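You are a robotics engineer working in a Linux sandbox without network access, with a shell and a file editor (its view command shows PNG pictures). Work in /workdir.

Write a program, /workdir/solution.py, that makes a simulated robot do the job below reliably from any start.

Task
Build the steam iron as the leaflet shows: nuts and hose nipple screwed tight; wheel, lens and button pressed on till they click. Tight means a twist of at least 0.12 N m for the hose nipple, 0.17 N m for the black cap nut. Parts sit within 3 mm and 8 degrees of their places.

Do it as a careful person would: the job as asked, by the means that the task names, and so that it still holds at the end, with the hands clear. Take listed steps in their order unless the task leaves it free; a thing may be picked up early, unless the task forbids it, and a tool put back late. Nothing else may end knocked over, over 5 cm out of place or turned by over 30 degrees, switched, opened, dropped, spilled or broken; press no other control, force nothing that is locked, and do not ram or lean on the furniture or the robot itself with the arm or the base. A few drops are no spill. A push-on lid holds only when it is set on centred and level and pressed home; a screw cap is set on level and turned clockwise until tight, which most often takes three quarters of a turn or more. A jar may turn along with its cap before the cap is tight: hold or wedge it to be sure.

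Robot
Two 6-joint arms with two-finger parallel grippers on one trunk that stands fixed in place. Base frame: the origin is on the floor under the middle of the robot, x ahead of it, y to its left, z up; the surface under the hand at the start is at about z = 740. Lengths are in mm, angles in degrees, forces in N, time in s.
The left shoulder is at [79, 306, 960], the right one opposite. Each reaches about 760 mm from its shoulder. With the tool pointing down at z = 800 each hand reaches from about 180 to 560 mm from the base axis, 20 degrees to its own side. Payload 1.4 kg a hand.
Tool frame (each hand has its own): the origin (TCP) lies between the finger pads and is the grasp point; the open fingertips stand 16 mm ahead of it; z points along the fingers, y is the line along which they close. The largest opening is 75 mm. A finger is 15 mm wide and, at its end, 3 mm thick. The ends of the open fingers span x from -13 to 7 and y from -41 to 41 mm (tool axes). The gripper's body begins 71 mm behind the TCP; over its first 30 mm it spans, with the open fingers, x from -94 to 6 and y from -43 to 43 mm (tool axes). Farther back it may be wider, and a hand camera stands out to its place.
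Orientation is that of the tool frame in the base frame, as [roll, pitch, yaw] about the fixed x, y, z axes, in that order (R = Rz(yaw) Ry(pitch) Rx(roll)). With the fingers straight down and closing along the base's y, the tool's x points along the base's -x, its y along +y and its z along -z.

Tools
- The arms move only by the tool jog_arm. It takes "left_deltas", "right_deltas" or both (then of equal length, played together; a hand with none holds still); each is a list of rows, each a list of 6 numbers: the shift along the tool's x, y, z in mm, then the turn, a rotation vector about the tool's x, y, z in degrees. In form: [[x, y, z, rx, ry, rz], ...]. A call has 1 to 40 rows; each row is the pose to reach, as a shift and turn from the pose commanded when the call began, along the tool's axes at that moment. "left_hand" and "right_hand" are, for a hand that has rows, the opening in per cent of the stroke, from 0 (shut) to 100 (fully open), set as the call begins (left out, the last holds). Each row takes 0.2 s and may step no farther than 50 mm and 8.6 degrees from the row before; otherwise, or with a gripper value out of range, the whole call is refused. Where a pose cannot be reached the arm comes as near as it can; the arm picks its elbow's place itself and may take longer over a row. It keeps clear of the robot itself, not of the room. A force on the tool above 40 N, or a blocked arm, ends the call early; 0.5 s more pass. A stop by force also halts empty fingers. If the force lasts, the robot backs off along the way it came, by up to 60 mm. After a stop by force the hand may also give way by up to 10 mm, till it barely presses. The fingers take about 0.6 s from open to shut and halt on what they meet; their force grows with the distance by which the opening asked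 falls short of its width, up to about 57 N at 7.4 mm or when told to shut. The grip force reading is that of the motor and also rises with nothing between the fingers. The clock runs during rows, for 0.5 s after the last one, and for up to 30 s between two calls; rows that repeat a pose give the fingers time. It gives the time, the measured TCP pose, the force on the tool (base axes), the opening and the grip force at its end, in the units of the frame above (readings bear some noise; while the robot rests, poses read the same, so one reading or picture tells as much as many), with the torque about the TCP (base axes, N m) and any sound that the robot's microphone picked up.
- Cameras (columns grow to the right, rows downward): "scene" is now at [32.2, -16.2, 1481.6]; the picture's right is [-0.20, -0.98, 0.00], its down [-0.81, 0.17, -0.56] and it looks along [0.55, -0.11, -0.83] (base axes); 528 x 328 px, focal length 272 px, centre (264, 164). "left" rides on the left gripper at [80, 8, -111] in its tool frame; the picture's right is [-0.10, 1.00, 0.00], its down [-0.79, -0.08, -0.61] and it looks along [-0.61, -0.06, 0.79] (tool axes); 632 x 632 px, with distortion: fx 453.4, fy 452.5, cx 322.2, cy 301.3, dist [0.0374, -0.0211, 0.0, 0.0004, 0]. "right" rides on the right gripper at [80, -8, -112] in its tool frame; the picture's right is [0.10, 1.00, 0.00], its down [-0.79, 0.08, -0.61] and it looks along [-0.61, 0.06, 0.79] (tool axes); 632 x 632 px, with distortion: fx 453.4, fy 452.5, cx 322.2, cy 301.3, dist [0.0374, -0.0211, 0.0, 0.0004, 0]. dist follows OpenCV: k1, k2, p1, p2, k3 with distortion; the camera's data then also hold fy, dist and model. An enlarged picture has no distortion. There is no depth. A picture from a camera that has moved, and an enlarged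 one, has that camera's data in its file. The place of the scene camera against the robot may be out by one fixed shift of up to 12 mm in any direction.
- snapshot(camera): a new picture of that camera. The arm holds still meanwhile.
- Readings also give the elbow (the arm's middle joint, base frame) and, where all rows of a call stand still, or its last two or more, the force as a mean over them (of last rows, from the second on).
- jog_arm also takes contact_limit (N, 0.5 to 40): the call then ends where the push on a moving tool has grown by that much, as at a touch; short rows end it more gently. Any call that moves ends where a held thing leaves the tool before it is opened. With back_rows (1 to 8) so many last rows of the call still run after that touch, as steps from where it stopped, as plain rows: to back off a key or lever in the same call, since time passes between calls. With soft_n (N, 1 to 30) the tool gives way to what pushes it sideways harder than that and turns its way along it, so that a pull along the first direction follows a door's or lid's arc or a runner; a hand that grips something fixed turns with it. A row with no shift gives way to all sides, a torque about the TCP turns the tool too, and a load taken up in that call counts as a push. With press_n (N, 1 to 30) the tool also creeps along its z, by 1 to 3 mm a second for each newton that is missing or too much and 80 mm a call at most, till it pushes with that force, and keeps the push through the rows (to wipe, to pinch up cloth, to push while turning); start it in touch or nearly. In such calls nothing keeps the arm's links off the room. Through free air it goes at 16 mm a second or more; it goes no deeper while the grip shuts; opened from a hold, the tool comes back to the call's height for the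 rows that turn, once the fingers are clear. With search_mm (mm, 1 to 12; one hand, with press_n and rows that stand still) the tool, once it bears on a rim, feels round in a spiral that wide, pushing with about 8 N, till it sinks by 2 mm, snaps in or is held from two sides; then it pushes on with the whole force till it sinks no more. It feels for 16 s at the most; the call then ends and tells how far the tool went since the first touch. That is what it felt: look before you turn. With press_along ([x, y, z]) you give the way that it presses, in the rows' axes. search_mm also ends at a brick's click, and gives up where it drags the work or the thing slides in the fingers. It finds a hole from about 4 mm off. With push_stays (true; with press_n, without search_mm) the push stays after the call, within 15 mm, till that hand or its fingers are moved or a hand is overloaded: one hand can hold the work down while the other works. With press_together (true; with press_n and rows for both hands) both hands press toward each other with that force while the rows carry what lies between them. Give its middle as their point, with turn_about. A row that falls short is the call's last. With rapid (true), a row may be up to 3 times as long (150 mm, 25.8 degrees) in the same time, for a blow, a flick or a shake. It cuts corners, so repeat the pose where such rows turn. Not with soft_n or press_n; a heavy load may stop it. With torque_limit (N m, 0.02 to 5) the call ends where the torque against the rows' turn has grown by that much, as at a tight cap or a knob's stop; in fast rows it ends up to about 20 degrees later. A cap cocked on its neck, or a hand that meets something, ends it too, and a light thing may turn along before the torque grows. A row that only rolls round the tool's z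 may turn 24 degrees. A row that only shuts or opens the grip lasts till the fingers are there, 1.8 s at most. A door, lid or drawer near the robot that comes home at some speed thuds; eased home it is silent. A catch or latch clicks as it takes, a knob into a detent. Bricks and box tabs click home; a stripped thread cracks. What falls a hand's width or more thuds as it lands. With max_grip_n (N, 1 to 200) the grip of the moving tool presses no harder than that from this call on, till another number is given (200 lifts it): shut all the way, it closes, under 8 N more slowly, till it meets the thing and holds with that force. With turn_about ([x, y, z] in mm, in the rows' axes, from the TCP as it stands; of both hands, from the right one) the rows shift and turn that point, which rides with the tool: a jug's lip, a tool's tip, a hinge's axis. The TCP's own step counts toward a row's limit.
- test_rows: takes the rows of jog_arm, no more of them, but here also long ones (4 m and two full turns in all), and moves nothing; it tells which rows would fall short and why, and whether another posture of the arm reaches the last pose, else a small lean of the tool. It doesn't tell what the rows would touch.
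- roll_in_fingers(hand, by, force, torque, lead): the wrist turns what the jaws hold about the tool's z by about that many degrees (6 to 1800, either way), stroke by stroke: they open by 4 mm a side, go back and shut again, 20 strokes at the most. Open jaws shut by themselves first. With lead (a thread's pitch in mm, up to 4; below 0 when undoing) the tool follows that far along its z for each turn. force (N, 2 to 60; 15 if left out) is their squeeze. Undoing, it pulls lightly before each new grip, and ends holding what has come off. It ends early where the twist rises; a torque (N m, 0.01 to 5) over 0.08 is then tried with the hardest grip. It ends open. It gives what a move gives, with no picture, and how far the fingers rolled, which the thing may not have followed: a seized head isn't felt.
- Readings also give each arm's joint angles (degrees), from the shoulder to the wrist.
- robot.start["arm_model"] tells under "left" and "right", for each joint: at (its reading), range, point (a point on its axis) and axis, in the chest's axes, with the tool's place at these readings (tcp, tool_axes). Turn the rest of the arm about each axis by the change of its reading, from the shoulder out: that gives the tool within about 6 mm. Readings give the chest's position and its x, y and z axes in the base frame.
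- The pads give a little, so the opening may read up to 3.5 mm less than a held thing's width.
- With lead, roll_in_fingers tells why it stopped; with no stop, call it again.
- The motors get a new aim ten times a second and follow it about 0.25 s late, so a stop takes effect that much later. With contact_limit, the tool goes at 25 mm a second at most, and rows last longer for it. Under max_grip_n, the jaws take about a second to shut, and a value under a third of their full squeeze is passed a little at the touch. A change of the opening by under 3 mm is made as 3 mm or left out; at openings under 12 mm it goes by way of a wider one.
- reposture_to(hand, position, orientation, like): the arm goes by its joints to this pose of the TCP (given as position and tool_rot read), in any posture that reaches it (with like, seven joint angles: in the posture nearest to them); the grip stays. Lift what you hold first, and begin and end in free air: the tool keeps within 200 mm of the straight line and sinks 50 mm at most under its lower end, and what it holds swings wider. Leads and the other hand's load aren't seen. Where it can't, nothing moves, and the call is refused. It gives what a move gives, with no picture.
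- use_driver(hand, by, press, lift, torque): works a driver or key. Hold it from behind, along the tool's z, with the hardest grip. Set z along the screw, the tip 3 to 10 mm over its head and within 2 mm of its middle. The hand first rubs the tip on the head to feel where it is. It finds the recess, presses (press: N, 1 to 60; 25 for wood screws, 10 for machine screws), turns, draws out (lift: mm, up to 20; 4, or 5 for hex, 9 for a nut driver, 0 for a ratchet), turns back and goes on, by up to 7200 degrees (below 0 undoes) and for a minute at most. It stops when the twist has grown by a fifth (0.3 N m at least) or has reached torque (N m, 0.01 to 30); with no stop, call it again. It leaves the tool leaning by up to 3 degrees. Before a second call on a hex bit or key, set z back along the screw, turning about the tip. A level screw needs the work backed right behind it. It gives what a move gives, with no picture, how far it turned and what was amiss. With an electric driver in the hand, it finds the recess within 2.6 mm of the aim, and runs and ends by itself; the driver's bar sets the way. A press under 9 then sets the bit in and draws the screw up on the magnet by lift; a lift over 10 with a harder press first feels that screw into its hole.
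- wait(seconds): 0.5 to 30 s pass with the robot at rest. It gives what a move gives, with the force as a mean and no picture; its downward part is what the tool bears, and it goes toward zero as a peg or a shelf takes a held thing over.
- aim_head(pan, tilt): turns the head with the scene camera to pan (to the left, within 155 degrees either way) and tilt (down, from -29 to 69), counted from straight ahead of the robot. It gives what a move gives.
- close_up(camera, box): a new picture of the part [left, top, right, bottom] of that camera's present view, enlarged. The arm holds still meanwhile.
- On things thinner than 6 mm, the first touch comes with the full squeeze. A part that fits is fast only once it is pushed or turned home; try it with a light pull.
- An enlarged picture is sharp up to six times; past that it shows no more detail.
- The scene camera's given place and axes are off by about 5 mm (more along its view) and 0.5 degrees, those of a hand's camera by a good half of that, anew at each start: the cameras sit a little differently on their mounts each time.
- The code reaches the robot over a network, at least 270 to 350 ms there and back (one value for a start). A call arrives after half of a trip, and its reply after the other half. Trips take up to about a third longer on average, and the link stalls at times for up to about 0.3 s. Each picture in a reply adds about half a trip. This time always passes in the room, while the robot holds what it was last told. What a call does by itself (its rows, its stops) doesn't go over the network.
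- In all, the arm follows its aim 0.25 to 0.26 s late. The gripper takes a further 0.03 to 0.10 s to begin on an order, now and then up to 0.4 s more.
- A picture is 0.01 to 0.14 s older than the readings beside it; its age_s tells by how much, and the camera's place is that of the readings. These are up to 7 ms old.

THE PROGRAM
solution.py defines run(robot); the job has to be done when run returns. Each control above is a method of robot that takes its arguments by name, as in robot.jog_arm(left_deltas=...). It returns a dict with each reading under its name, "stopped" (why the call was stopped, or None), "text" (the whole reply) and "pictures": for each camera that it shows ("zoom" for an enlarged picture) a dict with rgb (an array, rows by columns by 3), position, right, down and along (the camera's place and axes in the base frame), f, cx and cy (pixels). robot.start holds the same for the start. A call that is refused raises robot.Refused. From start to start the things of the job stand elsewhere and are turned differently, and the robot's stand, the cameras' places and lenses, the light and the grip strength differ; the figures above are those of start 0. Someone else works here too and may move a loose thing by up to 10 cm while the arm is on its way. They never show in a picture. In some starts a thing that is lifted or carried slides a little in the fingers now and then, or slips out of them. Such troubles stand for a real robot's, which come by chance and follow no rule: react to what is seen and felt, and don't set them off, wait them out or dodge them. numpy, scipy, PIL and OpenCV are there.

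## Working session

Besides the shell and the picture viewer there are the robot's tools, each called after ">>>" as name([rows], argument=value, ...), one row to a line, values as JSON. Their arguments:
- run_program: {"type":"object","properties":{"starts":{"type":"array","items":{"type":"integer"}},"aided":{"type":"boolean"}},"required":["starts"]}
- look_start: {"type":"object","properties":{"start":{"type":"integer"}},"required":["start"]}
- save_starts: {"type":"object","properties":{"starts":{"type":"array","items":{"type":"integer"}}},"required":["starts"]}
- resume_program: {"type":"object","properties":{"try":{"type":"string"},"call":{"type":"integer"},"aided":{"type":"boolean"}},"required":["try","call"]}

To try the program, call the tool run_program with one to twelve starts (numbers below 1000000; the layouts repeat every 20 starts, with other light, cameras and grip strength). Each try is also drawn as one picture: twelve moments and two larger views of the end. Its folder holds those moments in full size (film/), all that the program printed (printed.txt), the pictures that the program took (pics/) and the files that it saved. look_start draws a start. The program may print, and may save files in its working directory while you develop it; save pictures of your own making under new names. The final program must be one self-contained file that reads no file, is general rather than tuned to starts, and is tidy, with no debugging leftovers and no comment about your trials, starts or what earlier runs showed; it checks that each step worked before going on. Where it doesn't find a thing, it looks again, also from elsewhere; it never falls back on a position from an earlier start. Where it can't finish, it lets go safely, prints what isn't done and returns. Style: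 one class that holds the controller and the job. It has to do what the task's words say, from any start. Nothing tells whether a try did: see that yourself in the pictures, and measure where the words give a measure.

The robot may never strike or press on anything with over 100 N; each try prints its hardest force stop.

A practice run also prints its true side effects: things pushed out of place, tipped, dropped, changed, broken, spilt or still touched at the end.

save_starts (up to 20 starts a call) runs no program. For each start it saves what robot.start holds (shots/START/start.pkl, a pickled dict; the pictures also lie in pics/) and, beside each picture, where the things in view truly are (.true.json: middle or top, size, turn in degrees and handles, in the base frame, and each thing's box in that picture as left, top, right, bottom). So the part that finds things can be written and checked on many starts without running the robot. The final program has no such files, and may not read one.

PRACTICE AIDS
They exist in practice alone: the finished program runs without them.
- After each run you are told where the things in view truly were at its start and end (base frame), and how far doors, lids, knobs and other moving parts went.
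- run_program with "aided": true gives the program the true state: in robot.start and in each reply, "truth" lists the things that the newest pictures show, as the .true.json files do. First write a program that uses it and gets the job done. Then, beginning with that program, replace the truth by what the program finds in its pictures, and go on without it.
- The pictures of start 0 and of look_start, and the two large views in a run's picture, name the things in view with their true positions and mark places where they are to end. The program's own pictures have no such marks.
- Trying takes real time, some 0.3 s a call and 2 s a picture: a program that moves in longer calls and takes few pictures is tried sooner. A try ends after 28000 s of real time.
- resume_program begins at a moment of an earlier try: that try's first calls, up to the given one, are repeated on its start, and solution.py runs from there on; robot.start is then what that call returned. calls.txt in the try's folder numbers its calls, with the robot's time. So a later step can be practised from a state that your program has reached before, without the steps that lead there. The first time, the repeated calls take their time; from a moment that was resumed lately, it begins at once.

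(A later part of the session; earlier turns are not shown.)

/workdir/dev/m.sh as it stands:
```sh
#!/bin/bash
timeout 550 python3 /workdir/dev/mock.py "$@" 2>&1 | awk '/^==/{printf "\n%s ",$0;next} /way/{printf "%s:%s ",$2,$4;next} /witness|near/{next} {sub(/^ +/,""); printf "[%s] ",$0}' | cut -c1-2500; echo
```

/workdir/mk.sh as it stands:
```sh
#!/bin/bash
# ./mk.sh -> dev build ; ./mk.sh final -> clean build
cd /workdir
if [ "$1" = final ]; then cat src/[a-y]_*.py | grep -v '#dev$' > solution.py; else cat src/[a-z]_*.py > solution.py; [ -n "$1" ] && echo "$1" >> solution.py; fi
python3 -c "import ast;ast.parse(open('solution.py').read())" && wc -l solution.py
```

```bash
cd /workdir; cat src/h_robot.py | sed -n 641,1230p
```

```text
        self.log('station cost', total[0], total.min())  #dev
        return places[total.argmin()]

    def choose_way(self, name):
        """The cost, hand, hold and spin for taking a part straight to its seat."""
        taking, putting = self.takings(name), self.puttings(self.done, self.where(IRON)[None])
        totals = {hand: taking[hand] + putting[hand][0].min(1)[:, None] for hand in SIDE}
        return min((total.min(), hand, *np.unravel_index(total.argmin(), total.shape)) for hand, total in totals.items())

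    def free_places(self, name):
        """By place and spin: the poses in which a part can stand on the bare table or in a tray."""
        kind, shape, world = kind_of(name), self.shapes[name], self.world([name])
        places = [level((x, y, self.floor((x, y, 0))), yaw) for x in range(240, 620, 30) for y in range(-630, 631, 30)
                  for yaw in np.radians(range(0, 360, 20) if kind in LONG else [0])]
        places = [T for T in places if lies_on(self.bare, apply(T, shape['skin'][::5])) and clearance(shape, T, world, 22) >= 22
                  and apply(inverse(self.edge) @ T, shape['skin'])[:, 0].min() > 20]
        return np.reshape(places, (-1, 1, 4, 4)) @ spins(kind)

    def choose_stop(self, name, taking, putting=None):
        """The cost, hand, hold and place for setting a part down on the bare table, on its way to its seat.

        taking and putting give, by hand and hold, what the ways to this stop and from it cost at their other ends.
        """
        kind, now, places = kind_of(name), self.where(name), self.free_places(name)
        (grips, widths, costs, _), world = holds(kind), self.world([name])
        index = max(self.done, KINDS.index(kind))
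        putting = putting or {hand: cost[0].min(1) for hand, cost in self.puttings(index, self.where(IRON)[None]).items()}
        tools = places[:, None] @ grips[:, None]
        efforts = {hand: self.effort(hand, tools) + self.effort(hand, lifted(tools, 50)) for hand in SIDE}
        onward = np.min([efforts[hand] + (costs + putting[hand])[:, None] for hand in SIDE], 0)
        best = (np.inf,)
        for hand in SIDE:
            arrival = efforts[hand] + taking[hand][:, None]
            totals = arrival.min((1, 2)) + onward.min((1, 2)) + np.linalg.norm(places[:, 0, :2, 3] - now[:2, 3], axis=1) / 300
            for k in np.argsort(totals):
                if totals[k] < best[0]:
                    (hold, spin), _ = both = [np.unravel_index(cost[k].argmin(), cost[k].shape) for cost in (arrival, onward)]
                    room = sum(crowding(tools[k][way], opening_for(widths[way[0]], 5.5), world, TABLE) for way in both)
                    best = min(best, (totals[k] + room, hand, hold, places[k, spin]), key=lambda way: way[0])
        return best

    def choose_release(self, name, ways):
        """The cost, hand, grip, width and pose for letting go of a part so that it stands or can be stood up next.

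        ways lists the cost, hand, grip and width for each way to hold it.
        """
        kind, world, places = kind_of(name), self.world([name]), self.free_places(name).reshape(-1, 4, 4)
        far = np.linalg.norm(places[:, :2, 3] - self.where(name)[:2, 3], axis=1) / 300
        far += np.min([np.abs(np.linalg.norm((places[:, :3, 3] - arm_base(hand))[:, :2], axis=1) - 400) for hand in SIDE], 0) / 100
        options = []
        for cost, hand, grip, width in ways:
            for T, extra, stands in releases(kind, grip, width):
                again = places @ tool_pose(apply(T, middle_of(self.shapes[name])), np.arctan2(-T[1, 2], -T[0, 2]), np.radians(42)) @ pose(-PAD)
                totals = cost + extra + far + self.effort(hand, places @ T @ grip) + self.effort(hand, lifted(places @ T @ grip, 50))
                if not stands and kind not in LONG:
                    totals += np.min([self.effort(arm, again) for arm in SIDE], 0)
                options += [(totals[k], hand, grip, width, places[k] @ T, [] if stands or kind in LONG else [again[k]])
                            for k in np.argsort(totals)[:150] if np.isfinite(totals[k])]
        best = (np.inf,)
        for total, hand, grip, width, T, again in sorted(options, key=lambda option: option[0])[:4000]:
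            if total < best[0]:
                total += sum(crowding(tool, opening_for(width, 6), world, self.floor(T[:3, 3]) - 4) for tool in [T @ grip] + again)
                best = min(best, (total, hand, grip, width, T), key=lambda way: way[0])
        return best

    # ------------------------------------------------------------------------- carrying

    def take(self, hand, name, hold, spin):
        """Grips a part that stands on the table or in a tray."""
        grips, widths, _, _ = holds(kind_of(name))
        self.frames[name] = (None, self.where(name) @ spins(kind_of(name))[spin])
        self.grasp(hand, name, grips[hold], widths[hold])
        self.hold = hold

    def grasp(self, hand, name, grip, width):
        """Brings the tool to a pose in a loose part's frame, by sight, and shuts the fingers."""
        kind, T = kind_of(name), self.where(name) @ grip
        out = unit(UP - T[2, 1] * T[:3, 1])
        rise = ((apply(self.where(name), self.shapes[name]['skin']) - T[:3, 3]) @ out).max() + 22

        def over(T, height):
            return self.aloft(hand, pose(out * height) @ T, 0)

        def above():
            G, T = self.error_slopes(hand)[:3], self.where(name) @ grip
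            margin = min(3 * np.sqrt(np.trace(G @ self.error_doubt[hand] @ G.T)), 60)
            back = over(T @ pose(-margin * UP), rise)
            return back if clearance(gripper_shape(round(width) + 11), back, self.world(), 12) >= 12 else over(T, rise + margin)

        self.travel(hand, above(), opening_for(width, 5.5))
        for _ in range(3):
            self.find(hand, [name], self.where(name)[:3, 3] if kind == 'washer' else None)
            if span(gap(self.tool(hand), above())) < 16:
                break
            self.move(hand, above())
        goal, floor = self.where(name) @ grip, self.floor(self.where(name)[:3, 3])
        goal = lifted(goal, max(floor - 0.5 - apply(goal, fingertips(width))[:, 2].min(), 0))
        path = [over(goal, height) for height in np.linspace(rise, 0, 12)]
        self.move(hand, path[0], speed=14.0)
        self.settle(hand, path[0], 2.5, PAD)
        self.follow(hand, path, speed=14.0)
        self.settle(hand, goal, 1.4, PAD)
        if self.tool(hand)[2, 3] > goal[2, 3] + 4:
            raise RuntimeError('the fingers did not get down to the %s' % kind)
        self.set_fingers(hand, 0)
        if not max(width - 4, 1.5) < self.width(hand) < width + 2.5:
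            raise RuntimeError('the %s was missed' % kind)
        self.hold, self.unladen[hand] = None, (self.friction[hand].copy(), self.friction_doubt[hand].copy())
        self.friction_doubt[hand][1:5, 1, 1] += np.radians(0.4) ** 2 * (kind in LONG)
        slid = (inverse(self.where(name) @ grip) @ self.tool(hand))[:3, 3] * [1, 0, 1]
        self.add(name, hand, inverse(grip @ pose(slid)), carried_doubt(grip, spread(1.5, 0.3, 1.5, 0.8, 3, 0.8)))

    def set_down(self, hand, name, place):
        """Lowers a held part to a place on the table, and lets go of it."""
        self.move(hand, self.aloft(hand, lifted(place, -2) @ inverse(self.frames[name][1]), 0), speed=6.0, learn=False)
        self.add(name, None, place, spread(6, 6, 0, 0, 0, 5 * (kind_of(name) in LONG)))
        self.open_fingers(hand, opening_for(self.width(hand), 12 if name == IRON else 6))
        self.rise(hand, apply(place, self.shapes[name]['skin'])[:, 2].max() + 40)

    def stop_over(self, hand, name, place):
        """Carries a held part to a place on the table."""
        self.travel(hand, lifted(place, 35) @ inverse(self.frames[name][1]))
        self.look(hand, [name])
        self.settle(hand, lifted(place, 35) @ inverse(self.frames[name][1]), 4.0, PAD)
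        self.set_down(hand, name, place)
        if self.hold is None:
            self.disturbed.add(name)
        else:
            self.find(hand, [name])

    def set_upright(self, name):
        """Picks up a part that has fallen or is hemmed in, and sets it down as nearly upright as the gripper allows."""
        kind, T, world, ways = kind_of(name), self.where(name), self.world([name]), []
        floor, whole = self.floor(T[:3, 3]), self.world()
        for grip, width, cost in zip(*clutches(kind)):
            tool = T @ grip
            if tool[2, 2] < -0.55 and abs(tool[2, 1]) < (0.6 if kind in LONG else 0.14):
                rise = max(floor - 0.5 - apply(tool, fingertips(width))[:, 2].min(), 0)
                tool = lifted(tool, rise)
                efforts = {hand: self.effort(hand, tool) + self.effort(hand, lifted(tool, 25)) for hand in SIDE}
                if min(efforts.values()) < np.inf and (rise < 5 or kind == 'washer'):
                    cost += crowding(tool, opening_for(width, 5.5), whole, floor - 2)
                    cost += crowding(tool, width, world, floor - 2) if np.isfinite(cost) else 0
                    cost += rise / 3 + 8 * tool[2, 1] ** 2 + (np.pi - lean_of(tool)) ** 2 + np.linalg.norm(grip[:2, 3]) / 25 * (kind in LONG)
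                    ways += [(cost + efforts[hand], hand, inverse(T) @ tool, width) for hand in SIDE if cost + efforts[hand] < np.inf]
        way = self.choose_release(name, sorted(ways, key=lambda way: way[0])[:120])
        self.log('upright', name, len(ways), *way[:2], *([np.degrees(np.pi - lean_of(T @ way[2])), np.degrees(lean_of(way[4])), way[4][:3, 3]] if len(way) > 1 else []))  #dev
        if not np.isfinite(way[0]):
            raise RuntimeError('the %s cannot be picked up where it lies' % kind)
        _, hand, grip, width, place = way
        self.grasp(hand, name, grip, width)
        self.stop_over(hand, name, place)

    def relay(self, name, limit=np.inf, putting=None):
        """Moves a loose part to a better place on the table if that costs less than limit; tells whether it did."""
        taking = self.takings(name)
        way = self.choose_stop(name, {hand: taking[hand].min(1) for hand in SIDE}, putting)
        self.log('stop', *way[:3], way[-1][:2, 3] if len(way) > 1 else '')  #dev
        if way[0] < limit:
            _, hand, hold, place = way
            self.take(hand, name, hold, taking[hand][hold].argmin())
            self.stop_over(hand, name, place)
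        return way[0] < limit

    def fetch(self):
        """Takes up the part for this step, by way of a stop on the table if it is hemmed in or the arms are spared."""
        for stops in range(4):
            name = self.part_for(self.done)
            cost, hand, hold, spin = self.choose_way(name)
            self.log('way', name, cost, hand, hold, spin)  #dev
            if cost < 9 or stops > 1 and np.isfinite(cost) or stops == 3:
                break
            if not self.relay(name, cost - 4):
                if np.isfinite(cost):
                    break
                self.set_upright(name)
        if not np.isfinite(cost):
            raise RuntimeError('the %s cannot be brought to its seat' % kind_of(name))
        self.take(hand, name, hold, spin)

    def rake(self, hand, name):
        """Draws a part that stands too far off nearer, in the loop of the element."""
        hook, inward = self.part_for(0), bearing(hand, self.where(name)[:3, 3]) + np.pi
        if not np.isfinite(self.takings(hook)[hand][RAKE, 0]):
            costs = np.where(np.arange(len(holds('element')[0])) == RAKE, 0, np.inf)
            if not self.relay(hook, putting={arm: costs if arm == hand else costs + np.inf for arm in SIDE}):
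                raise RuntimeError('there is no room to take the element as a rake')
        self.take(hand, hook, RAKE, 0)
        world = self.world([name])

        def loop_at(shift, pitch, height=6.0):
            T = level(self.where(name)[:3, 3] + shift + UP * height, inward) @ pose(R=turn(1, -np.radians(pitch))) @ pose((-LOOP_X, 0, 0))
            lift = next((z for z in range(0, 10, 2) if clearance(self.shapes[hook], lifted(T, z), world, 0) >= 0), 10)
            return lifted(T, lift) @ inverse(self.frames[hook][1])

        draws = [turn(2, inward + angle)[:, 0] * length for angle in np.radians(range(-30, 31, 10)) for length in range(10, 81, 4)]
        draws = [draw for draw in draws if all(clearance(self.shapes[name], pose(share * draw) @ self.where(name), world, 2) >= 2
                                               for share in np.linspace(0.1, 1, 10))]
        draw = min(draws, key=lambda draw: np.linalg.norm(self.where(name)[:3, 3] + draw - arm_base(hand)), default=None)
        if draw is None:
            raise RuntimeError('there is no room to draw the %s nearer' % kind_of(name))
        short = 4 * turn(2, inward)[:, 0]
        pitch = next((pitch for pitch in (10, 8, 6, 4) if self.aim(hand, loop_at(short, pitch))[2] > STRETCHED), 2)
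        self.log('rake', self.where(name)[:3, 3], draw, pitch, [(p, round(np.degrees(self.aim(hand, loop_at(short, p))[2])), round(apply(loop_at(short, p) @ self.frames[hook][1], (-68, 0, 4))[2] - TABLE)) for p in (2, 4, 6, 8, 10)], round(apply(loop_at(draw + LOOP_SLACK * unit(draw), 12) @ self.frames[hook][1], (-68, 0, 4))[2] - TABLE))  #dev
        self.travel(hand, loop_at(short, pitch, 75))
        for height in (75, 58):
            self.settle(hand, loop_at(short, pitch, height), 2.5, apply(self.frames[hook][1], (LOOP_X, 0, 0)))
            self.find(hand, [name, hook], self.where(name)[:3, 3] + UP * 30, 1.8)
        for height in (58, 27):
            self.move(hand, loop_at(short, pitch, height), speed=8.0)
            self.settle(hand, loop_at(short, pitch, height), 2.0, apply(self.frames[hook][1], (LOOP_X, 0, 0)))
        self.move(hand, loop_at(short, pitch), speed=5.0, learn=False)
        self.move(hand, loop_at(draw + LOOP_SLACK * unit(draw), 12), speed=5.0, learn=False)
        self.move(hand, loop_at(draw, 12), speed=5.0, learn=False)
        self.move(hand, loop_at(draw, 12, 65), speed=8.0)
        self.add(name, None, pose(draw) @ self.where(name), spread(6, 6, 0, 0, 0, 0))
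        self.find(hand, [name], self.where(name)[:3, 3] + UP * 30, 1.8)
        self.put_aside()

    def gather(self):
        """Brings the thermostat within easy reach, while the element is still at hand as a rake."""
        name = self.part_for(KINDS.index('thermostat'))
        for _ in range(4):
            place = self.where(name)[:3, 3]
            hand = min(SIDE, key=lambda hand: np.linalg.norm(place - arm_base(hand)))
            if np.linalg.norm((place - arm_base(hand))[:2]) < 675:
                return
            self.travel(hand, self.aloft(hand, tool_pose(place, bearing(hand, place), np.radians(35)), TABLE + 110), 30)
            self.find(hand, [name])
            if not self.relay(name):
                self.rake(hand, name)

    def shift_iron(self):
        """Takes the iron by a stud to where it is built best, in as many goes as the arms need."""
< truncated lines 235-310 >
...ame][1])

        def hovering(shift):
            return swung(hand, at(way_in, shift), 6)

        def mouth():
            return apply(self.frames[name][1], (0, 0, STUD_TOP - entry if kind == 'cover' else 0))

        def sighting():
            spot = apply(self.tool(hand), mouth()) - UP * 45 * (kind == 'cover')
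            return hand, [IRON, name], spot, 1.8 if long else 3.0

        def gone_in():
            self.relax(hand)
            self.look(*sighting())
            self.log('entered', kind, way_in - self.height(name), self.offsets(name).round(1).tolist(), self.snapped)  #dev
            deep = way_in - self.height(name) > (4.5 if ending == 'slide' else 2.5)
            return self.snapped or deep and np.linalg.norm(self.offsets(name)[:, :2], axis=1).max() < 3 + 1.5 * long

        top, aside = CLEAR - seat[2], ASIDE.get(kind, 0)
        for _ in range(2):
            self.travel(hand, min(at(top, (0, aside)), at(top, (0, -aside)), key=lambda T: self.effort(hand, T)))
            if not self.look(hand, [IRON, name]):
                self.find(hand, [IRON, name], (apply(self.where(IRON), seat) + self.where(name)[:3, 3]) / 2, 1.8)
            better, drop = self.choose_spin(hand, name, spin)
            if better == spin:
                break
            self.log('other spin', spin, better)  #dev
            spin = better
        if aside:
            self.move(hand, lifted(self.tool(hand), max(top - self.offsets(name)[:, 2].min(), 0)))
        self.move(hand, at(top), speed=25.0)
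        if top > way_in + 30:
            self.settle(hand, at(top), 2.5, mouth(), long)
        depth, misses, self.snapped = max(way_in - 12, -2), [], False
        for attempt, (x, y, share) in enumerate(TRIALS):
            bias = -share * np.mean(misses, 0).clip(-2.5, 2.5) if misses else np.zeros(2)
            if attempt:
                self.move(hand, lifted(self.tool(hand), way_in + 4 - self.offsets(name)[:, 2].min()), speed=6.0)
            if attempt > 1 or kind == 'cover':
                self.call_witness(hand)
            self.move(hand, hovering(bias + (x, y)), speed=14.0)
            for count, tolerance in enumerate((1.2, 0.55, 0.55, 0.7, 0.9)[attempt > 0:]):
                self.settle(hand, hovering(bias + (x, y)), tolerance, mouth(), long, True)
                self.find(*sighting())
                miss = np.linalg.norm(self.miss(hand, hovering(bias + (x, y)), mouth(), long, True)[0])
                self.log('hover', kind, miss, self.offsets(name).round(1).tolist(), bias)  #dev
                if miss > 9 and count:
                    raise RuntimeError('something keeps the %s from its seat' % kind)
                if miss < min(tolerance + 0.25, 0.8):
                    break
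            start = self.tool(hand)
            arc = [swung(hand, start, rise) for rise in np.linspace(0, at(way_in - 2)[2, 3] - start[2, 3], 4)]
            self.follow(hand, arc + line(arc[-1], at(depth, bias)), speed=3.0, learn=False)
            if gone_in():
                break
            misses.append(self.offsets(name)[:, :2].mean(0) - bias - (x, y))
            if ending in ('snap', 'push') and np.linalg.norm(self.offsets(name)[0, :2]) < 1 and self.height(name) < way_in + 2:
                self.move(hand, at(depth), speed=3.0, learn=False)
                self.push(hand, PUSH[ending])
            elif (attempt % 3 == 2 or ending == 'push') and not long and lean_of(start) > np.radians(150):
                self.move(hand, at(depth), speed=3.0, learn=False)
                self.push(hand, 8, search_mm=4)
                self.move(hand, at(depth), speed=3.0, learn=False)
            else:
                continue
            if gone_in():
                break
        else:
            raise RuntimeError('the %s did not go on' % kind)
        if ending == 'slide':
            for _ in range(3):
                with contextlib.suppress(RuntimeError):
                    self.move(hand, at(drop - 1), speed=5.0, learn=False, contact_limit=22)
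                if self.height(name) < drop + 6:
                    break
                self.relax(hand)
                self.look(*sighting())
        elif ending != 'lay':
            self.push(hand, 10 if ending == 'snap' and self.snapped else PUSH[ending])
        self.log('seated', kind, self.height(name), self.snapped)  #dev
        self.let_go_at = self.height(name)
        place = pose(self.seat() + UP * (ending == 'screw') * self.height(name)) @ spins(kind)[spin]
        self.forget(name)
        self.add(name, IRON, place, spread(0.5, 0.5, 1.2, 0.2, 0.2, 0.6 * long))
        self.open_fingers(hand, opening_for(self.width(hand) + 1, 3.5))

    def sweep(self, hand, name, point, width):
        """The longest clockwise run of yaws at which an upright tool fits about a point of a part on the iron."""
        centre, world = apply(self.where(name), point), self.world([name])
        yaws = bearing(hand, centre) + np.radians(np.arange(120, -121, -7.5))
        tools = np.array([tool_pose(centre, yaw) for yaw in yaws])
        return yaws[longest_run([effort < 2.5 and effort + crowding(T, width, world, TABLE) < 3.5
                                 for T, effort in zip(tools, self.effort(hand, tools))])]

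    def come_to(self, name, point, width):
        """Brings the fingers of the hand that can turn most about a point of a part there; gives it and its yaws."""
        sweeps = {hand: self.sweep(hand, name, point, width) for hand in SIDE}
        hand = max(SIDE, key=lambda hand: len(sweeps[hand]) * (1 if hand in self.parked else 1.4))
        if not len(sweeps[hand]):
            raise RuntimeError('the %s cannot be reached on the iron' % kind_of(name))

        def goal(height):
            T = tool_pose(apply(self.where(name), point), np.median(sweeps[hand]))
            return self.aloft(hand, T, T[2, 3] + height)

        if np.linalg.norm(gap(self.tool(hand), goal(0))[:3]) > 6 or lean_of(self.tool(hand)) < np.radians(175):
            self.travel(hand, goal(TABLE + CLEAR + 25 - goal(0)[2, 3]), width)
            for height in (25, 0):
                self.find(hand, [IRON])
                self.move(hand, goal(height), speed=14.0)
                self.settle(hand, goal(height), 1.2, PAD)
        return hand, sweeps[hand]

    def tighten(self, name):
        """Turns a part clockwise till it resists with more than the twist that is asked, also in a new grip."""
        kind = kind_of(name)
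        point, width = holds(kind)[0][0][:3, 3], holds(kind)[1][0]
        hand, yaws = self.come_to(name, point, opening_for(width, 4))
        if len(yaws) < 5:
            raise RuntimeError('there is no room to turn the %s' % kind)

        def tools():
            return np.array([tool_pose(apply(self.where(name), point), yaw) for yaw in yaws])

        squeeze, resisted = 5.5, False
        for _ in range(450 // len(yaws)):
            here = np.argmin([span(gap(self.tool(hand), T)) for T in tools()])
            back = paced(hand, self.aim(hand, [self.tool(hand), *tools()[here::-1]]), 46.0, 3.0)
            self.drive(hand, [self.angles[hand]] * 4 + back, opening_for(width, 4))
            self.doubts[IRON] = self.doubts[IRON] + spread(1, 1, 0, 0, 0, 1)
            self.doubts[name] = self.doubts[name] + spread(0, 0, 0.6, 0, 0, 0)
            self.find(hand, [IRON, name])
            self.settle(hand, tools()[0], 1.2, PAD)
            self.set_fingers(hand, width - squeeze)
            goals, twists = self.aim(hand, lifted(tools(), -2)), []
            for stage in np.split(goals, range(4, len(goals) - 2, 6)):
                reply = self.drive(hand, list(stage), learn=False)
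                if reply['stopped'] or self.width(hand) < width - 3:
                    raise RuntimeError('the fingers lost the %s' % kind)
                twists.append(reply[hand + '_ft_torque'][2] - WRIST_DRAG)
                if twists[-1] > TIGHT[kind]:
                    break
            self.log('stroke', kind, 7.5 * len(yaws), 'h', self.height(name), np.array(twists) + WRIST_DRAG, 'lag', np.degrees(stage[-1] - self.angles[hand])[5], 'w', self.width(hand), reply[hand + '_gripper_force'])  #dev
            if resisted and twists[0] > TIGHT[kind]:
                self.open_fingers(hand, opening_for(width, 4))
                return hand
            resisted = twists[-1] > TIGHT[kind]
            if np.median(twists) > 0.03:
                squeeze = 9.0
        raise RuntimeError('the %s did not get tight' % kind)

    def tamp(self, name):
        """Presses on a part with the tips of the shut fingers."""
        point = (24 * (kind_of(name) in LONG), 0, self.shapes[name]['skin'][:, 2].max() + 20)
        hand, _ = self.come_to(name, point, 0)
        self.push(hand, 30 if STEPS[self.done][3] == 'snap' else 15)
        return hand

    def inspect(self, hand, name):
        """Draws back and looks at a part on its seat, from other places too if need be."""
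        self.rise(hand, TABLE + CLEAR + 20)
        centre, seated = apply(self.where(IRON), self.seat()), level(self.seat(), yaw_of(self.frames[name][1]))
        doubt = spread(0.6, 0.6, 0.7 if STEPS[self.done][3] in ('lay', 'slide') else 1.5, 0.2, 0.2, 0.6 * (kind_of(name) in LONG))
        stuck, seen_from = lifted(seated, self.let_go_at), []
        for _ in range(3):
            for T in (seated, stuck)[:1 + (self.let_go_at > 6)]:
                self.add(name, IRON, T, doubt)
                if self.look(hand, [IRON, name], self.where(name)[:3, 3], 1.8 if kind_of(name) in LONG else 3.0):
                    self.log('check', name, self.height(name), self.frames[name][1][:2, 3] - STEPS[self.done][1][:2], self.snapped)  #dev
                    return
            self.add(name, IRON, seated, doubt)
            tools = [T for T in self.viewpoints(hand, centre, TABLE + CLEAR + 45 - centre[2], (0, 13, 24))
                     if all(span(gap(T, other)) > 300 for other in seen_from)]
            if not tools or len(seen_from) == 2:
                break
            seen_from.append(tools[0])
            self.travel(hand, tools[0], 60)
        if self.look(hand, [IRON], centre):
            self.forget(name)
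        raise RuntimeError('the %s is not seen on its seat' % kind_of(name))

    def do_step(self):
        """Does what is still to be done for the present step, and checks it."""
        kind, seat, _, ending = STEPS[self.done]
        if not any(map(self.carried, SIDE)) and len(self.assembly()) == self.done + 1:
            reached = np.isfinite(list(self.puttings(self.done, self.where(IRON)[None]).values())).any()
            if self.station is None or span(gap(self.station, self.where(IRON))) > 35 or not reached:
                self.shift_iron()
                self.station = self.where(IRON)
            if self.done == 0:
                self.gather()
        if self.part_for(self.done) in self.loose():
            self.fetch()
        name = self.part_for(self.done)
        hand = self.frames[name][0]
        if hand in SIDE:
            self.mount(hand, name)
        elif ending != 'screw':
            hand = self.tamp(name)
        if ending == 'screw':
            hand = self.tighten(name)
        for tamped in range(3):
            hand = self.tamp(name) if tamped else hand
            self.inspect(hand, name)
            if self.height(name) < 3.5 and (self.snapped or ending != 'snap' or tamped == 2):
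                T = self.frames[name][1]
                place = level(seat + np.r_[(T[:2, 3] - seat[:2]).clip(-1.5, 1.5), 0], yaw_of(T))
                return self.add(name, IRON, place, spread(0.7, 0.7, 0.3, 0.1, 0.1, 0.5 * (kind in LONG)))
        raise RuntimeError('the %s is not home' % kind)

    # ------------------------------------------------------------------------- the job

    def free_hands(self):
        """Opens the hands that hold no loose part, and sets the iron down if it is held."""
        for hand in SIDE:
            for name in self.carried(hand):
                self.frames[hand] = (None, self.tool(hand))
                if name == IRON:
                    self.set_down(hand, IRON, level([*self.where(IRON)[:2, 3], TABLE], yaw_of(self.where(IRON))))
                elif self.width(hand) < 2:
                    self.forget(name)
                    self.trouble_at = self.tool(hand)[:3, 3]
            if hand not in self.parked and not self.carried(hand):
                self.open_fingers(hand, opening_for(self.width(hand), 4))

    def put_aside(self):
        """Sets what is held down on the table."""
        for hand in SIDE:
            for name in self.carried(hand):
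                way = (np.inf,)
                if self.hold is not None:
                    taking = {other: np.full(len(holds(kind_of(name))[0]), np.inf) for other in SIDE}
                    taking[hand][self.hold] = 0
                    way = self.choose_stop(name, taking)
                if not np.isfinite(way[0]):
                    self.hold, way = None, self.choose_release(name, [(0, hand, inverse(self.frames[name][1]), self.width(hand))])
                if np.isfinite(way[0]):
                    self.stop_over(hand, name, way[-1])

    def take_stock(self, setbacks):
        """Empties the hands and finds everything anew; the more setbacks there were, the less is taken on trust."""
        self.free_hands()
        if setbacks in (3, 5):
            self.doubt_readings()
        if any(map(self.carried, SIDE)):
            self.find_iron(*self.head_map())
            self.put_aside()
        if not any(map(self.carried, SIDE)):
            self.survey()
        if setbacks in (2, 4):
            self.disturbed |= set(names_of(KINDS[self.done])) & set(self.loose())

    def build(self):
        """Goes through the steps; after a setback it takes stock anew and tries again."""
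        setbacks, troubles = 0, (RuntimeError, ValueError, LookupError, self.robot.Refused)
        self.prepare()
        while self.done < len(STEPS) and setbacks < 7:
            try:
                if setbacks or IRON not in self.shapes:
                    self.take_stock(setbacks)
                self.begin()  #dev
                self.do_step()
                self.done, setbacks = self.done + 1, 0
            except troubles as trouble:
                print('Setback:', trouble)
                self.log('SETBACK', self.done, trouble, '' if isinstance(trouble, RuntimeError) else traceback.format_exc())  #dev
                setbacks += 1
        for action in (self.free_hands, self.put_aside, *(functools.partial(self.park, hand) for hand in sorted(set(SIDE) - self.parked))):
            with contextlib.suppress(*troubles):
                action()
        left = KINDS[self.done:]
        print('Not done: ' + ', '.join(left) if left else 'The iron is built.')

    def prepare(self):
        for hand in SIDE:
            self.find_mount(hand)


def run(robot):
    IronBuilder(robot).build()
```

```bash
cd /workdir; ./mk.sh; time dev/m.sh 0 6
```

```text
2539 solution.py

== 0 [shift 5.0 right 654 30] element:inf [stop 5.2 left 5 [540.0, 0.0]] element:1.9 plate:3.4 fuse:1.1 thermostat:4.9 spacer:0.9 spacer:1.9 cover:inf [stop 7.9 right 25 [510.0, -180.0]] cover:2.2 wheel:0.5 lens:0.8 nipple:0.1 post:0.1 post:0.0 handle:0.4 washer:1.5 washer:1.2 nut:0.2 nut:1.6 button:0.8 [The iron is built.] [cpu 47.695735692977905] 
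== 6 [shift 6.1 right 750 30] [stop inf ] [stop 15.4 left 6 [540.0, 450.0]] [rake [802.3, 211.1, 740.0] [-52.8, 39.6, 0.0] 6 [(2, 56, 19), (4, 50, 16), (6, 43, 13), (8, 33, 10), (10, 14, 7)] 14] [stop 12.4 left 17 [540.0, -150.0]] element:7.7 plate:5.1 fuse:5.5 thermostat:1.7 spacer:1.8 spacer:4.7 cover:inf [stop 21.2 right 148 [510.0, -630.0]] cover:5.9 wheel:1.9 lens:1.2 nipple:2.5 post:0.5 post:0.0 handle:2.3 washer:1.7 washer:1.2 nut:0.6 nut:3.2 button:1.4 [The iron is built.] [cpu 42.693559408187866] 

real	1m31.677s
user	1m29.329s
sys	0m1.948s
```

>>> run_program(starts=[120,121,122,123,124,125])

```text
start 120: the program ran to its end; ended at 2692 s after 1326 calls; force stops 0; side effects: none; picture: runs/023_start120/film.png
truly, at the start (base frame, mm): soleplate middle [529.0, -124.0, 811.0], turned -157.0 degrees; heating element middle [615.0, 243.0, 755.0], turned -90.0 degrees; pressure plate middle [522.0, 253.0, 748.0], turned -90.0 degrees; thermostat middle [703.0, 196.0, 763.0], turned 155.0 degrees; steel cover middle [596.0, -439.0, 771.0], turned -88.0 degrees; cork handle middle [486.0, -417.0, 758.0], turned -88.0 degrees; white spacer middle [454.0, 300.0, 752.0], turned -90.0 degrees; handle post middle [404.0, -364.0, 766.0], turned -88.0 degrees; washer middle [395.0, -490.0, 753.0], turned -88.0 degrees; white spacer middle [399.0, 300.0, 752.0], turned -90.0 degrees; handle post middle [406.0, -424.0, 766.0], turned -88.0 degrees; black cap nut middle [397.0, 225.0, 753.0], turned 90.0 degrees; black cap nut middle [397.0, 150.0, 753.0], turned 90.0 degrees; thermostat wheel middle [465.0, 130.0, 751.0], turned 90.0 degrees; yellow lamp lens middle [455.0, 195.0, 750.0], turned 90.0 degrees; hose nipple middle [485.0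, -539.0, 758.0], turned 92.0 degrees
truly, at the end (base frame, mm): soleplate middle [375.0, -62.0, 811.0], turned -88.0 degrees; steel cover middle [375.0, -63.0, 782.0], turned -89.0 degrees; cork handle middle [374.0, -65.0, 859.0], turned -88.0 degrees; handle post middle [373.0, -27.0, 822.0], turned -57.0 degrees; handle post middle [377.0, -122.0, 822.0], turned -141.0 degrees; black cap nut middle [374.0, -27.0, 879.0], turned -56.0 degrees; black cap nut middle [377.0, -122.0, 879.0], turned -67.0 degrees; thermostat wheel middle [377.0, -75.0, 808.0], turned -58.0 degrees; yellow lamp lens middle [374.0, -4.0, 806.0], turned 112.0 degrees; red steam button middle [372.0, 0.0, 873.0], turned 93.0 degrees
Setback: the spacer did not go on
Setback: the right arm was stopped: stopped in row 6 (right hand): the held thing left the tool; the commanded pose is now the measured one
Setback: the right arm was stopped: stopped in row 7 (right hand): the held thing left the tool; the commanded pose is now the measured one
Setback: the seat of the lens cannot be reached with this hold
The iron is built.

start 121: the program ran to its end; ended at 2254 s after 1040 calls; force stops 0; side effects: none; picture: runs/023_start121/film.png
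truly, at the start (base frame, mm): soleplate middle [348.0, -3.0, 811.0], turned -11.0 degrees; heating element middle [459.0, 340.0, 755.0], turned -82.0 degrees; pressure plate middle [367.0, 338.0, 748.0], turned -82.0 degrees; thermostat middle [501.0, 235.0, 767.0], turned -69.0 degrees; thermal fuse middle [394.0, 224.0, 754.0], turned -82.0 degrees; steel cover middle [446.0, -254.0, 771.0], turned -84.0 degrees; cork handle middle [334.0, -241.0, 758.0], turned -84.0 degrees; white spacer middle [293.0, 376.0, 752.0], turned -82.0 degrees; handle post middle [248.0, -194.0, 766.0], turned -84.0 degrees; washer middle [249.0, -320.0, 753.0], turned -84.0 degrees; white spacer middle [238.0, 369.0, 752.0], turned -82.0 degrees; handle post middle [255.0, -254.0, 766.0], turned -84.0 degrees; washer middle [255.0, -372.0, 753.0], turned -84.0 degrees; black cap nut middle [245.0, 294.0, 753.0], turned 98.0 degrees; black cap nut middle [255.0, 220.0, 753.0], turned 98.0 degrees; thermostat wheel middle [326.0, 209.0, 751.0], turned 98.0 degrees
truly, at the end (base frame, mm): soleplate middle [334.0, 22.0, 811.0], turned -150.0 degrees; steel cover middle [333.0, 21.0, 782.0], turned -151.0 degrees; cork handle middle [330.0, 21.0, 859.0], turned -150.0 degrees; handle post middle [365.0, 40.0, 822.0], turned 4.0 degrees; black cap nut middle [364.0, 40.0, 879.0], turned 168.0 degrees; black cap nut middle [283.0, -8.0, 879.0], turned -3.0 degrees; thermostat wheel middle [324.0, 15.0, 808.0], turned 138.0 degrees; hose nipple middle [282.0, -48.0, 814.0], turned 38.0 degrees; red steam button middle [387.0, 54.0, 873.0], turned -100.0 degrees; iron element tray middle [364.0, 295.0, 748.0], turned -82.0 degrees
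Setback: the seat of the washer cannot be reached with this hold
The iron is built.

start 122: the program ran to its end; ended at 2161 s after 995 calls; force stops 0; side effects: none; picture: runs/023_start122/film.png
truly, at the start (base frame, mm): soleplate middle [455.0, 129.0, 811.0], turned -44.0 degrees; heating element middle [565.0, 467.0, 755.0], turned -94.0 degrees; pressure plate middle [475.0, 485.0, 748.0], turned -94.0 degrees; thermostat middle [690.0, 403.0, 763.0], turned -33.0 degrees; thermal fuse middle [477.0, 367.0, 754.0], turned -94.0 degrees; steel cover middle [551.0, -170.0, 771.0], turned -92.0 degrees; cork handle middle [442.0, -141.0, 758.0], turned -92.0 degrees; white spacer middle [410.0, 538.0, 752.0], turned -94.0 degrees; handle post middle [364.0, -83.0, 766.0], turned -92.0 degrees; washer middle [347.0, -208.0, 753.0], turned -92.0 degrees; handle post middle [362.0, -143.0, 766.0], turned -92.0 degrees; washer middle [346.0, -260.0, 753.0], turned -92.0 degrees; black cap nut middle [347.0, 467.0, 753.0], turned 86.0 degrees; black cap nut middle [341.0, 393.0, 753.0], turned 86.0 degrees; thermostat wheel middle [407.0, 368.0, 751.0], turned 86.0 degrees; yellow lamp lens middle [402.0, 433.0, 750.0], turned 86.0 degrees
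truly, at the end (base frame, mm): soleplate middle [373.0, 103.0, 811.0], turned -121.0 degrees; steel cover middle [373.0, 103.0, 782.0], turned -122.0 degrees; cork handle middle [372.0, 100.0, 859.0], turned -122.0 degrees; handle post middle [392.0, 133.0, 822.0], turned -103.0 degrees; washer middle [391.0, 134.0, 868.0], turned -69.0 degrees; black cap nut middle [342.0, 52.0, 879.0], turned -40.0 degrees; black cap nut middle [392.0, 133.0, 879.0], turned -28.0 degrees; thermostat wheel middle [367.0, 92.0, 808.0], turned -37.0 degrees; yellow lamp lens middle [405.0, 152.0, 806.0], turned 62.0 degrees; hose nipple middle [361.0, 18.0, 814.0], turned 28.0 degrees; red steam button middle [406.0, 156.0, 873.0], turned 61.0 degrees; iron element tray middle [463.0, 443.0, 748.0], turned -94.0 degrees
The iron is built.

start 123: the program ran to its end; ended at 2182 s after 1006 calls; force stops 0; side effects: none; picture: runs/023_start123/film.png
truly, at the start (base frame, mm): soleplate middle [456.0, 43.0, 811.0], turned -137.0 degrees; heating element middle [520.0, 397.0, 755.0], turned -80.0 degrees; pressure plate middle [428.0, 392.0, 748.0], turned -80.0 degrees; thermostat middle [583.0, 269.0, 767.0], turned 142.0 degrees; thermal fuse middle [459.0, 279.0, 754.0], turned -80.0 degrees; steel cover middle [502.0, -248.0, 771.0], turned -83.0 degrees; cork handle middle [390.0, -237.0, 758.0], turned -83.0 degrees; handle post middle [304.0, -192.0, 766.0], turned -83.0 degrees; washer middle [306.0, -318.0, 753.0], turned -83.0 degrees; handle post middle [311.0, -252.0, 766.0], turned -83.0 degrees; black cap nut middle [308.0, 344.0, 753.0], turned 100.0 degrees; black cap nut middle [321.0, 270.0, 753.0], turned 100.0 degrees; thermostat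 wheel middle [391.0, 262.0, 751.0], turned 100.0 degrees; yellow lamp lens middle [370.0, 324.0, 750.0], turned 100.0 degrees; hose nipple middle [400.0, -358.0, 758.0], turned 97.0 degrees; red steam button middle [361.0, 378.0, 750.0], turned 100.0 degrees
truly, at the end (base frame, mm): soleplate middle [368.0, 33.0, 811.0], turned -151.0 degrees; steel cover middle [367.0, 32.0, 782.0], turned -152.0 degrees; cork handle middle [365.0, 32.0, 859.0], turned -151.0 degrees; handle post middle [399.0, 50.0, 822.0], turned -137.0 degrees; washer middle [398.0, 50.0, 868.0], turned -154.0 degrees; black cap nut middle [399.0, 49.0, 879.0], turned -162.0 degrees; black cap nut middle [315.0, 4.0, 879.0], turned -145.0 degrees; thermostat wheel middle [358.0, 26.0, 808.0], turned 44.0 degrees; yellow lamp lens middle [419.0, 59.0, 806.0], turned -155.0 degrees; hose nipple middle [314.0, -35.0, 814.0], turned 35.0 degrees; red steam button middle [423.0, 63.0, 873.0], turned 19.0 degrees; iron element tray middle [427.0, 349.0, 748.0], turned -80.0 degrees
Setback: the fingers did not get down to the element
Setback: the seat of the element cannot be reached with this hold
The iron is built.

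start 124: the program ran to its end; ended at 3154 s after 1439 calls; force stops 0; side effects: none; picture: runs/023_start124/film.png
truly, at the start (base frame, mm): soleplate middle [460.0, 108.0, 811.0], turned -32.0 degrees; heating element middle [533.0, 461.0, 755.0], turned -92.0 degrees; pressure plate middle [441.0, 474.0, 748.0], turned -92.0 degrees; thermostat middle [678.0, 397.0, 763.0], turned 100.0 degrees; thermal fuse middle [450.0, 356.0, 754.0], turned -92.0 degrees; steel cover middle [480.0, -229.0, 771.0], turned 82.0 degrees; cork handle middle [396.0, -213.0, 758.0], turned -96.0 degrees; white spacer middle [374.0, 523.0, 752.0], turned -92.0 degrees; handle post middle [323.0, -150.0, 766.0], turned -96.0 degrees; washer middle [297.0, -273.0, 753.0], turned -96.0 degrees; handle post middle [316.0, -209.0, 766.0], turned -96.0 degrees; black cap nut middle [314.0, 450.0, 753.0], turned 88.0 degrees; black cap nut middle [312.0, 375.0, 753.0], turned 88.0 degrees; thermostat wheel middle [380.0, 353.0, 751.0], turned 88.0 degrees; yellow lamp lens middle [371.0, 418.0, 750.0], turned 88.0 degrees; hose nipple middle [379.0, -333.0, 758.0], turned 84.0 degrees
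truly, at the end (base frame, mm): soleplate middle [352.0, 47.0, 811.0], turned -136.0 degrees; steel cover middle [351.0, 46.0, 782.0], turned -137.0 degrees; cork handle middle [350.0, 45.0, 859.0], turned -137.0 degrees; handle post middle [377.0, 72.0, 822.0], turned 164.0 degrees; black cap nut middle [309.0, 6.0, 879.0], turned 91.0 degrees; black cap nut middle [378.0, 72.0, 879.0], turned 168.0 degrees; thermostat wheel middle [345.0, 38.0, 808.0], turned 41.0 degrees; yellow lamp lens middle [394.0, 86.0, 806.0], turned 128.0 degrees; hose nipple middle [317.0, -33.0, 814.0], turned 36.0 degrees; red steam button middle [397.0, 89.0, 873.0], turned 80.0 degrees; iron element tray middle [432.0, 432.0, 748.0], turned -92.0 degrees
Setback: the nipple did not get tight
Setback: the nipple did not get tight
Setback: the nipple did not get tight
The iron is built.

start 125: the program ran to its end; ended at 2045 s after 1001 calls; force stops 0; side effects: none; picture: runs/023_start125/film.png
truly, at the start (base frame, mm): soleplate middle [425.0, -13.0, 811.0], turned 66.0 degrees; heating element middle [527.0, 318.0, 755.0], turned -89.0 degrees; pressure plate middle [435.0, 328.0, 748.0], turned -89.0 degrees; thermostat middle [624.0, 330.0, 763.0], turned -64.0 degrees; thermal fuse middle [448.0, 211.0, 754.0], turned -89.0 degrees; steel cover middle [500.0, -344.0, 771.0], turned -89.0 degrees; cork handle middle [389.0, -322.0, 758.0], turned -89.0 degrees; white spacer middle [366.0, 374.0, 752.0], turned -89.0 degrees; handle post middle [308.0, -268.0, 766.0], turned -89.0 degrees; washer middle [298.0, -394.0, 753.0], turned -89.0 degrees; white spacer middle [311.0, 374.0, 752.0], turned -89.0 degrees; handle post middle [309.0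, -328.0, 766.0], turned -89.0 degrees; black cap nut middle [309.0, 299.0, 753.0], turned 91.0 degrees; black cap nut middle [310.0, 224.0, 753.0], turned 91.0 degrees; thermostat wheel middle [378.0, 205.0, 751.0], turned 91.0 degrees; yellow lamp lens middle [368.0, 269.0, 750.0], turned 91.0 degrees
truly, at the end (base frame, mm): soleplate middle [375.0, 66.0, 811.0], turned -138.0 degrees; steel cover middle [375.0, 65.0, 782.0], turned -139.0 degrees; cork handle middle [372.0, 65.0, 859.0], turned -138.0 degrees; handle post middle [401.0, 90.0, 822.0], turned -133.0 degrees; washer middle [401.0, 90.0, 868.0], turned -156.0 degrees; black cap nut middle [401.0, 90.0, 879.0], turned -59.0 degrees; black cap nut middle [331.0, 26.0, 879.0], turned -27.0 degrees; thermostat wheel middle [367.0, 57.0, 808.0], turned -31.0 degrees; yellow lamp lens middle [419.0, 104.0, 806.0], turned 123.0 degrees; hose nipple middle [339.0, -12.0, 814.0], turned 50.0 degrees; red steam button middle [421.0, 109.0, 873.0], turned 59.0 degrees; iron cover tray middle [415.0, -351.0, 748.0], turned -89.0 degrees
The iron is built.
```

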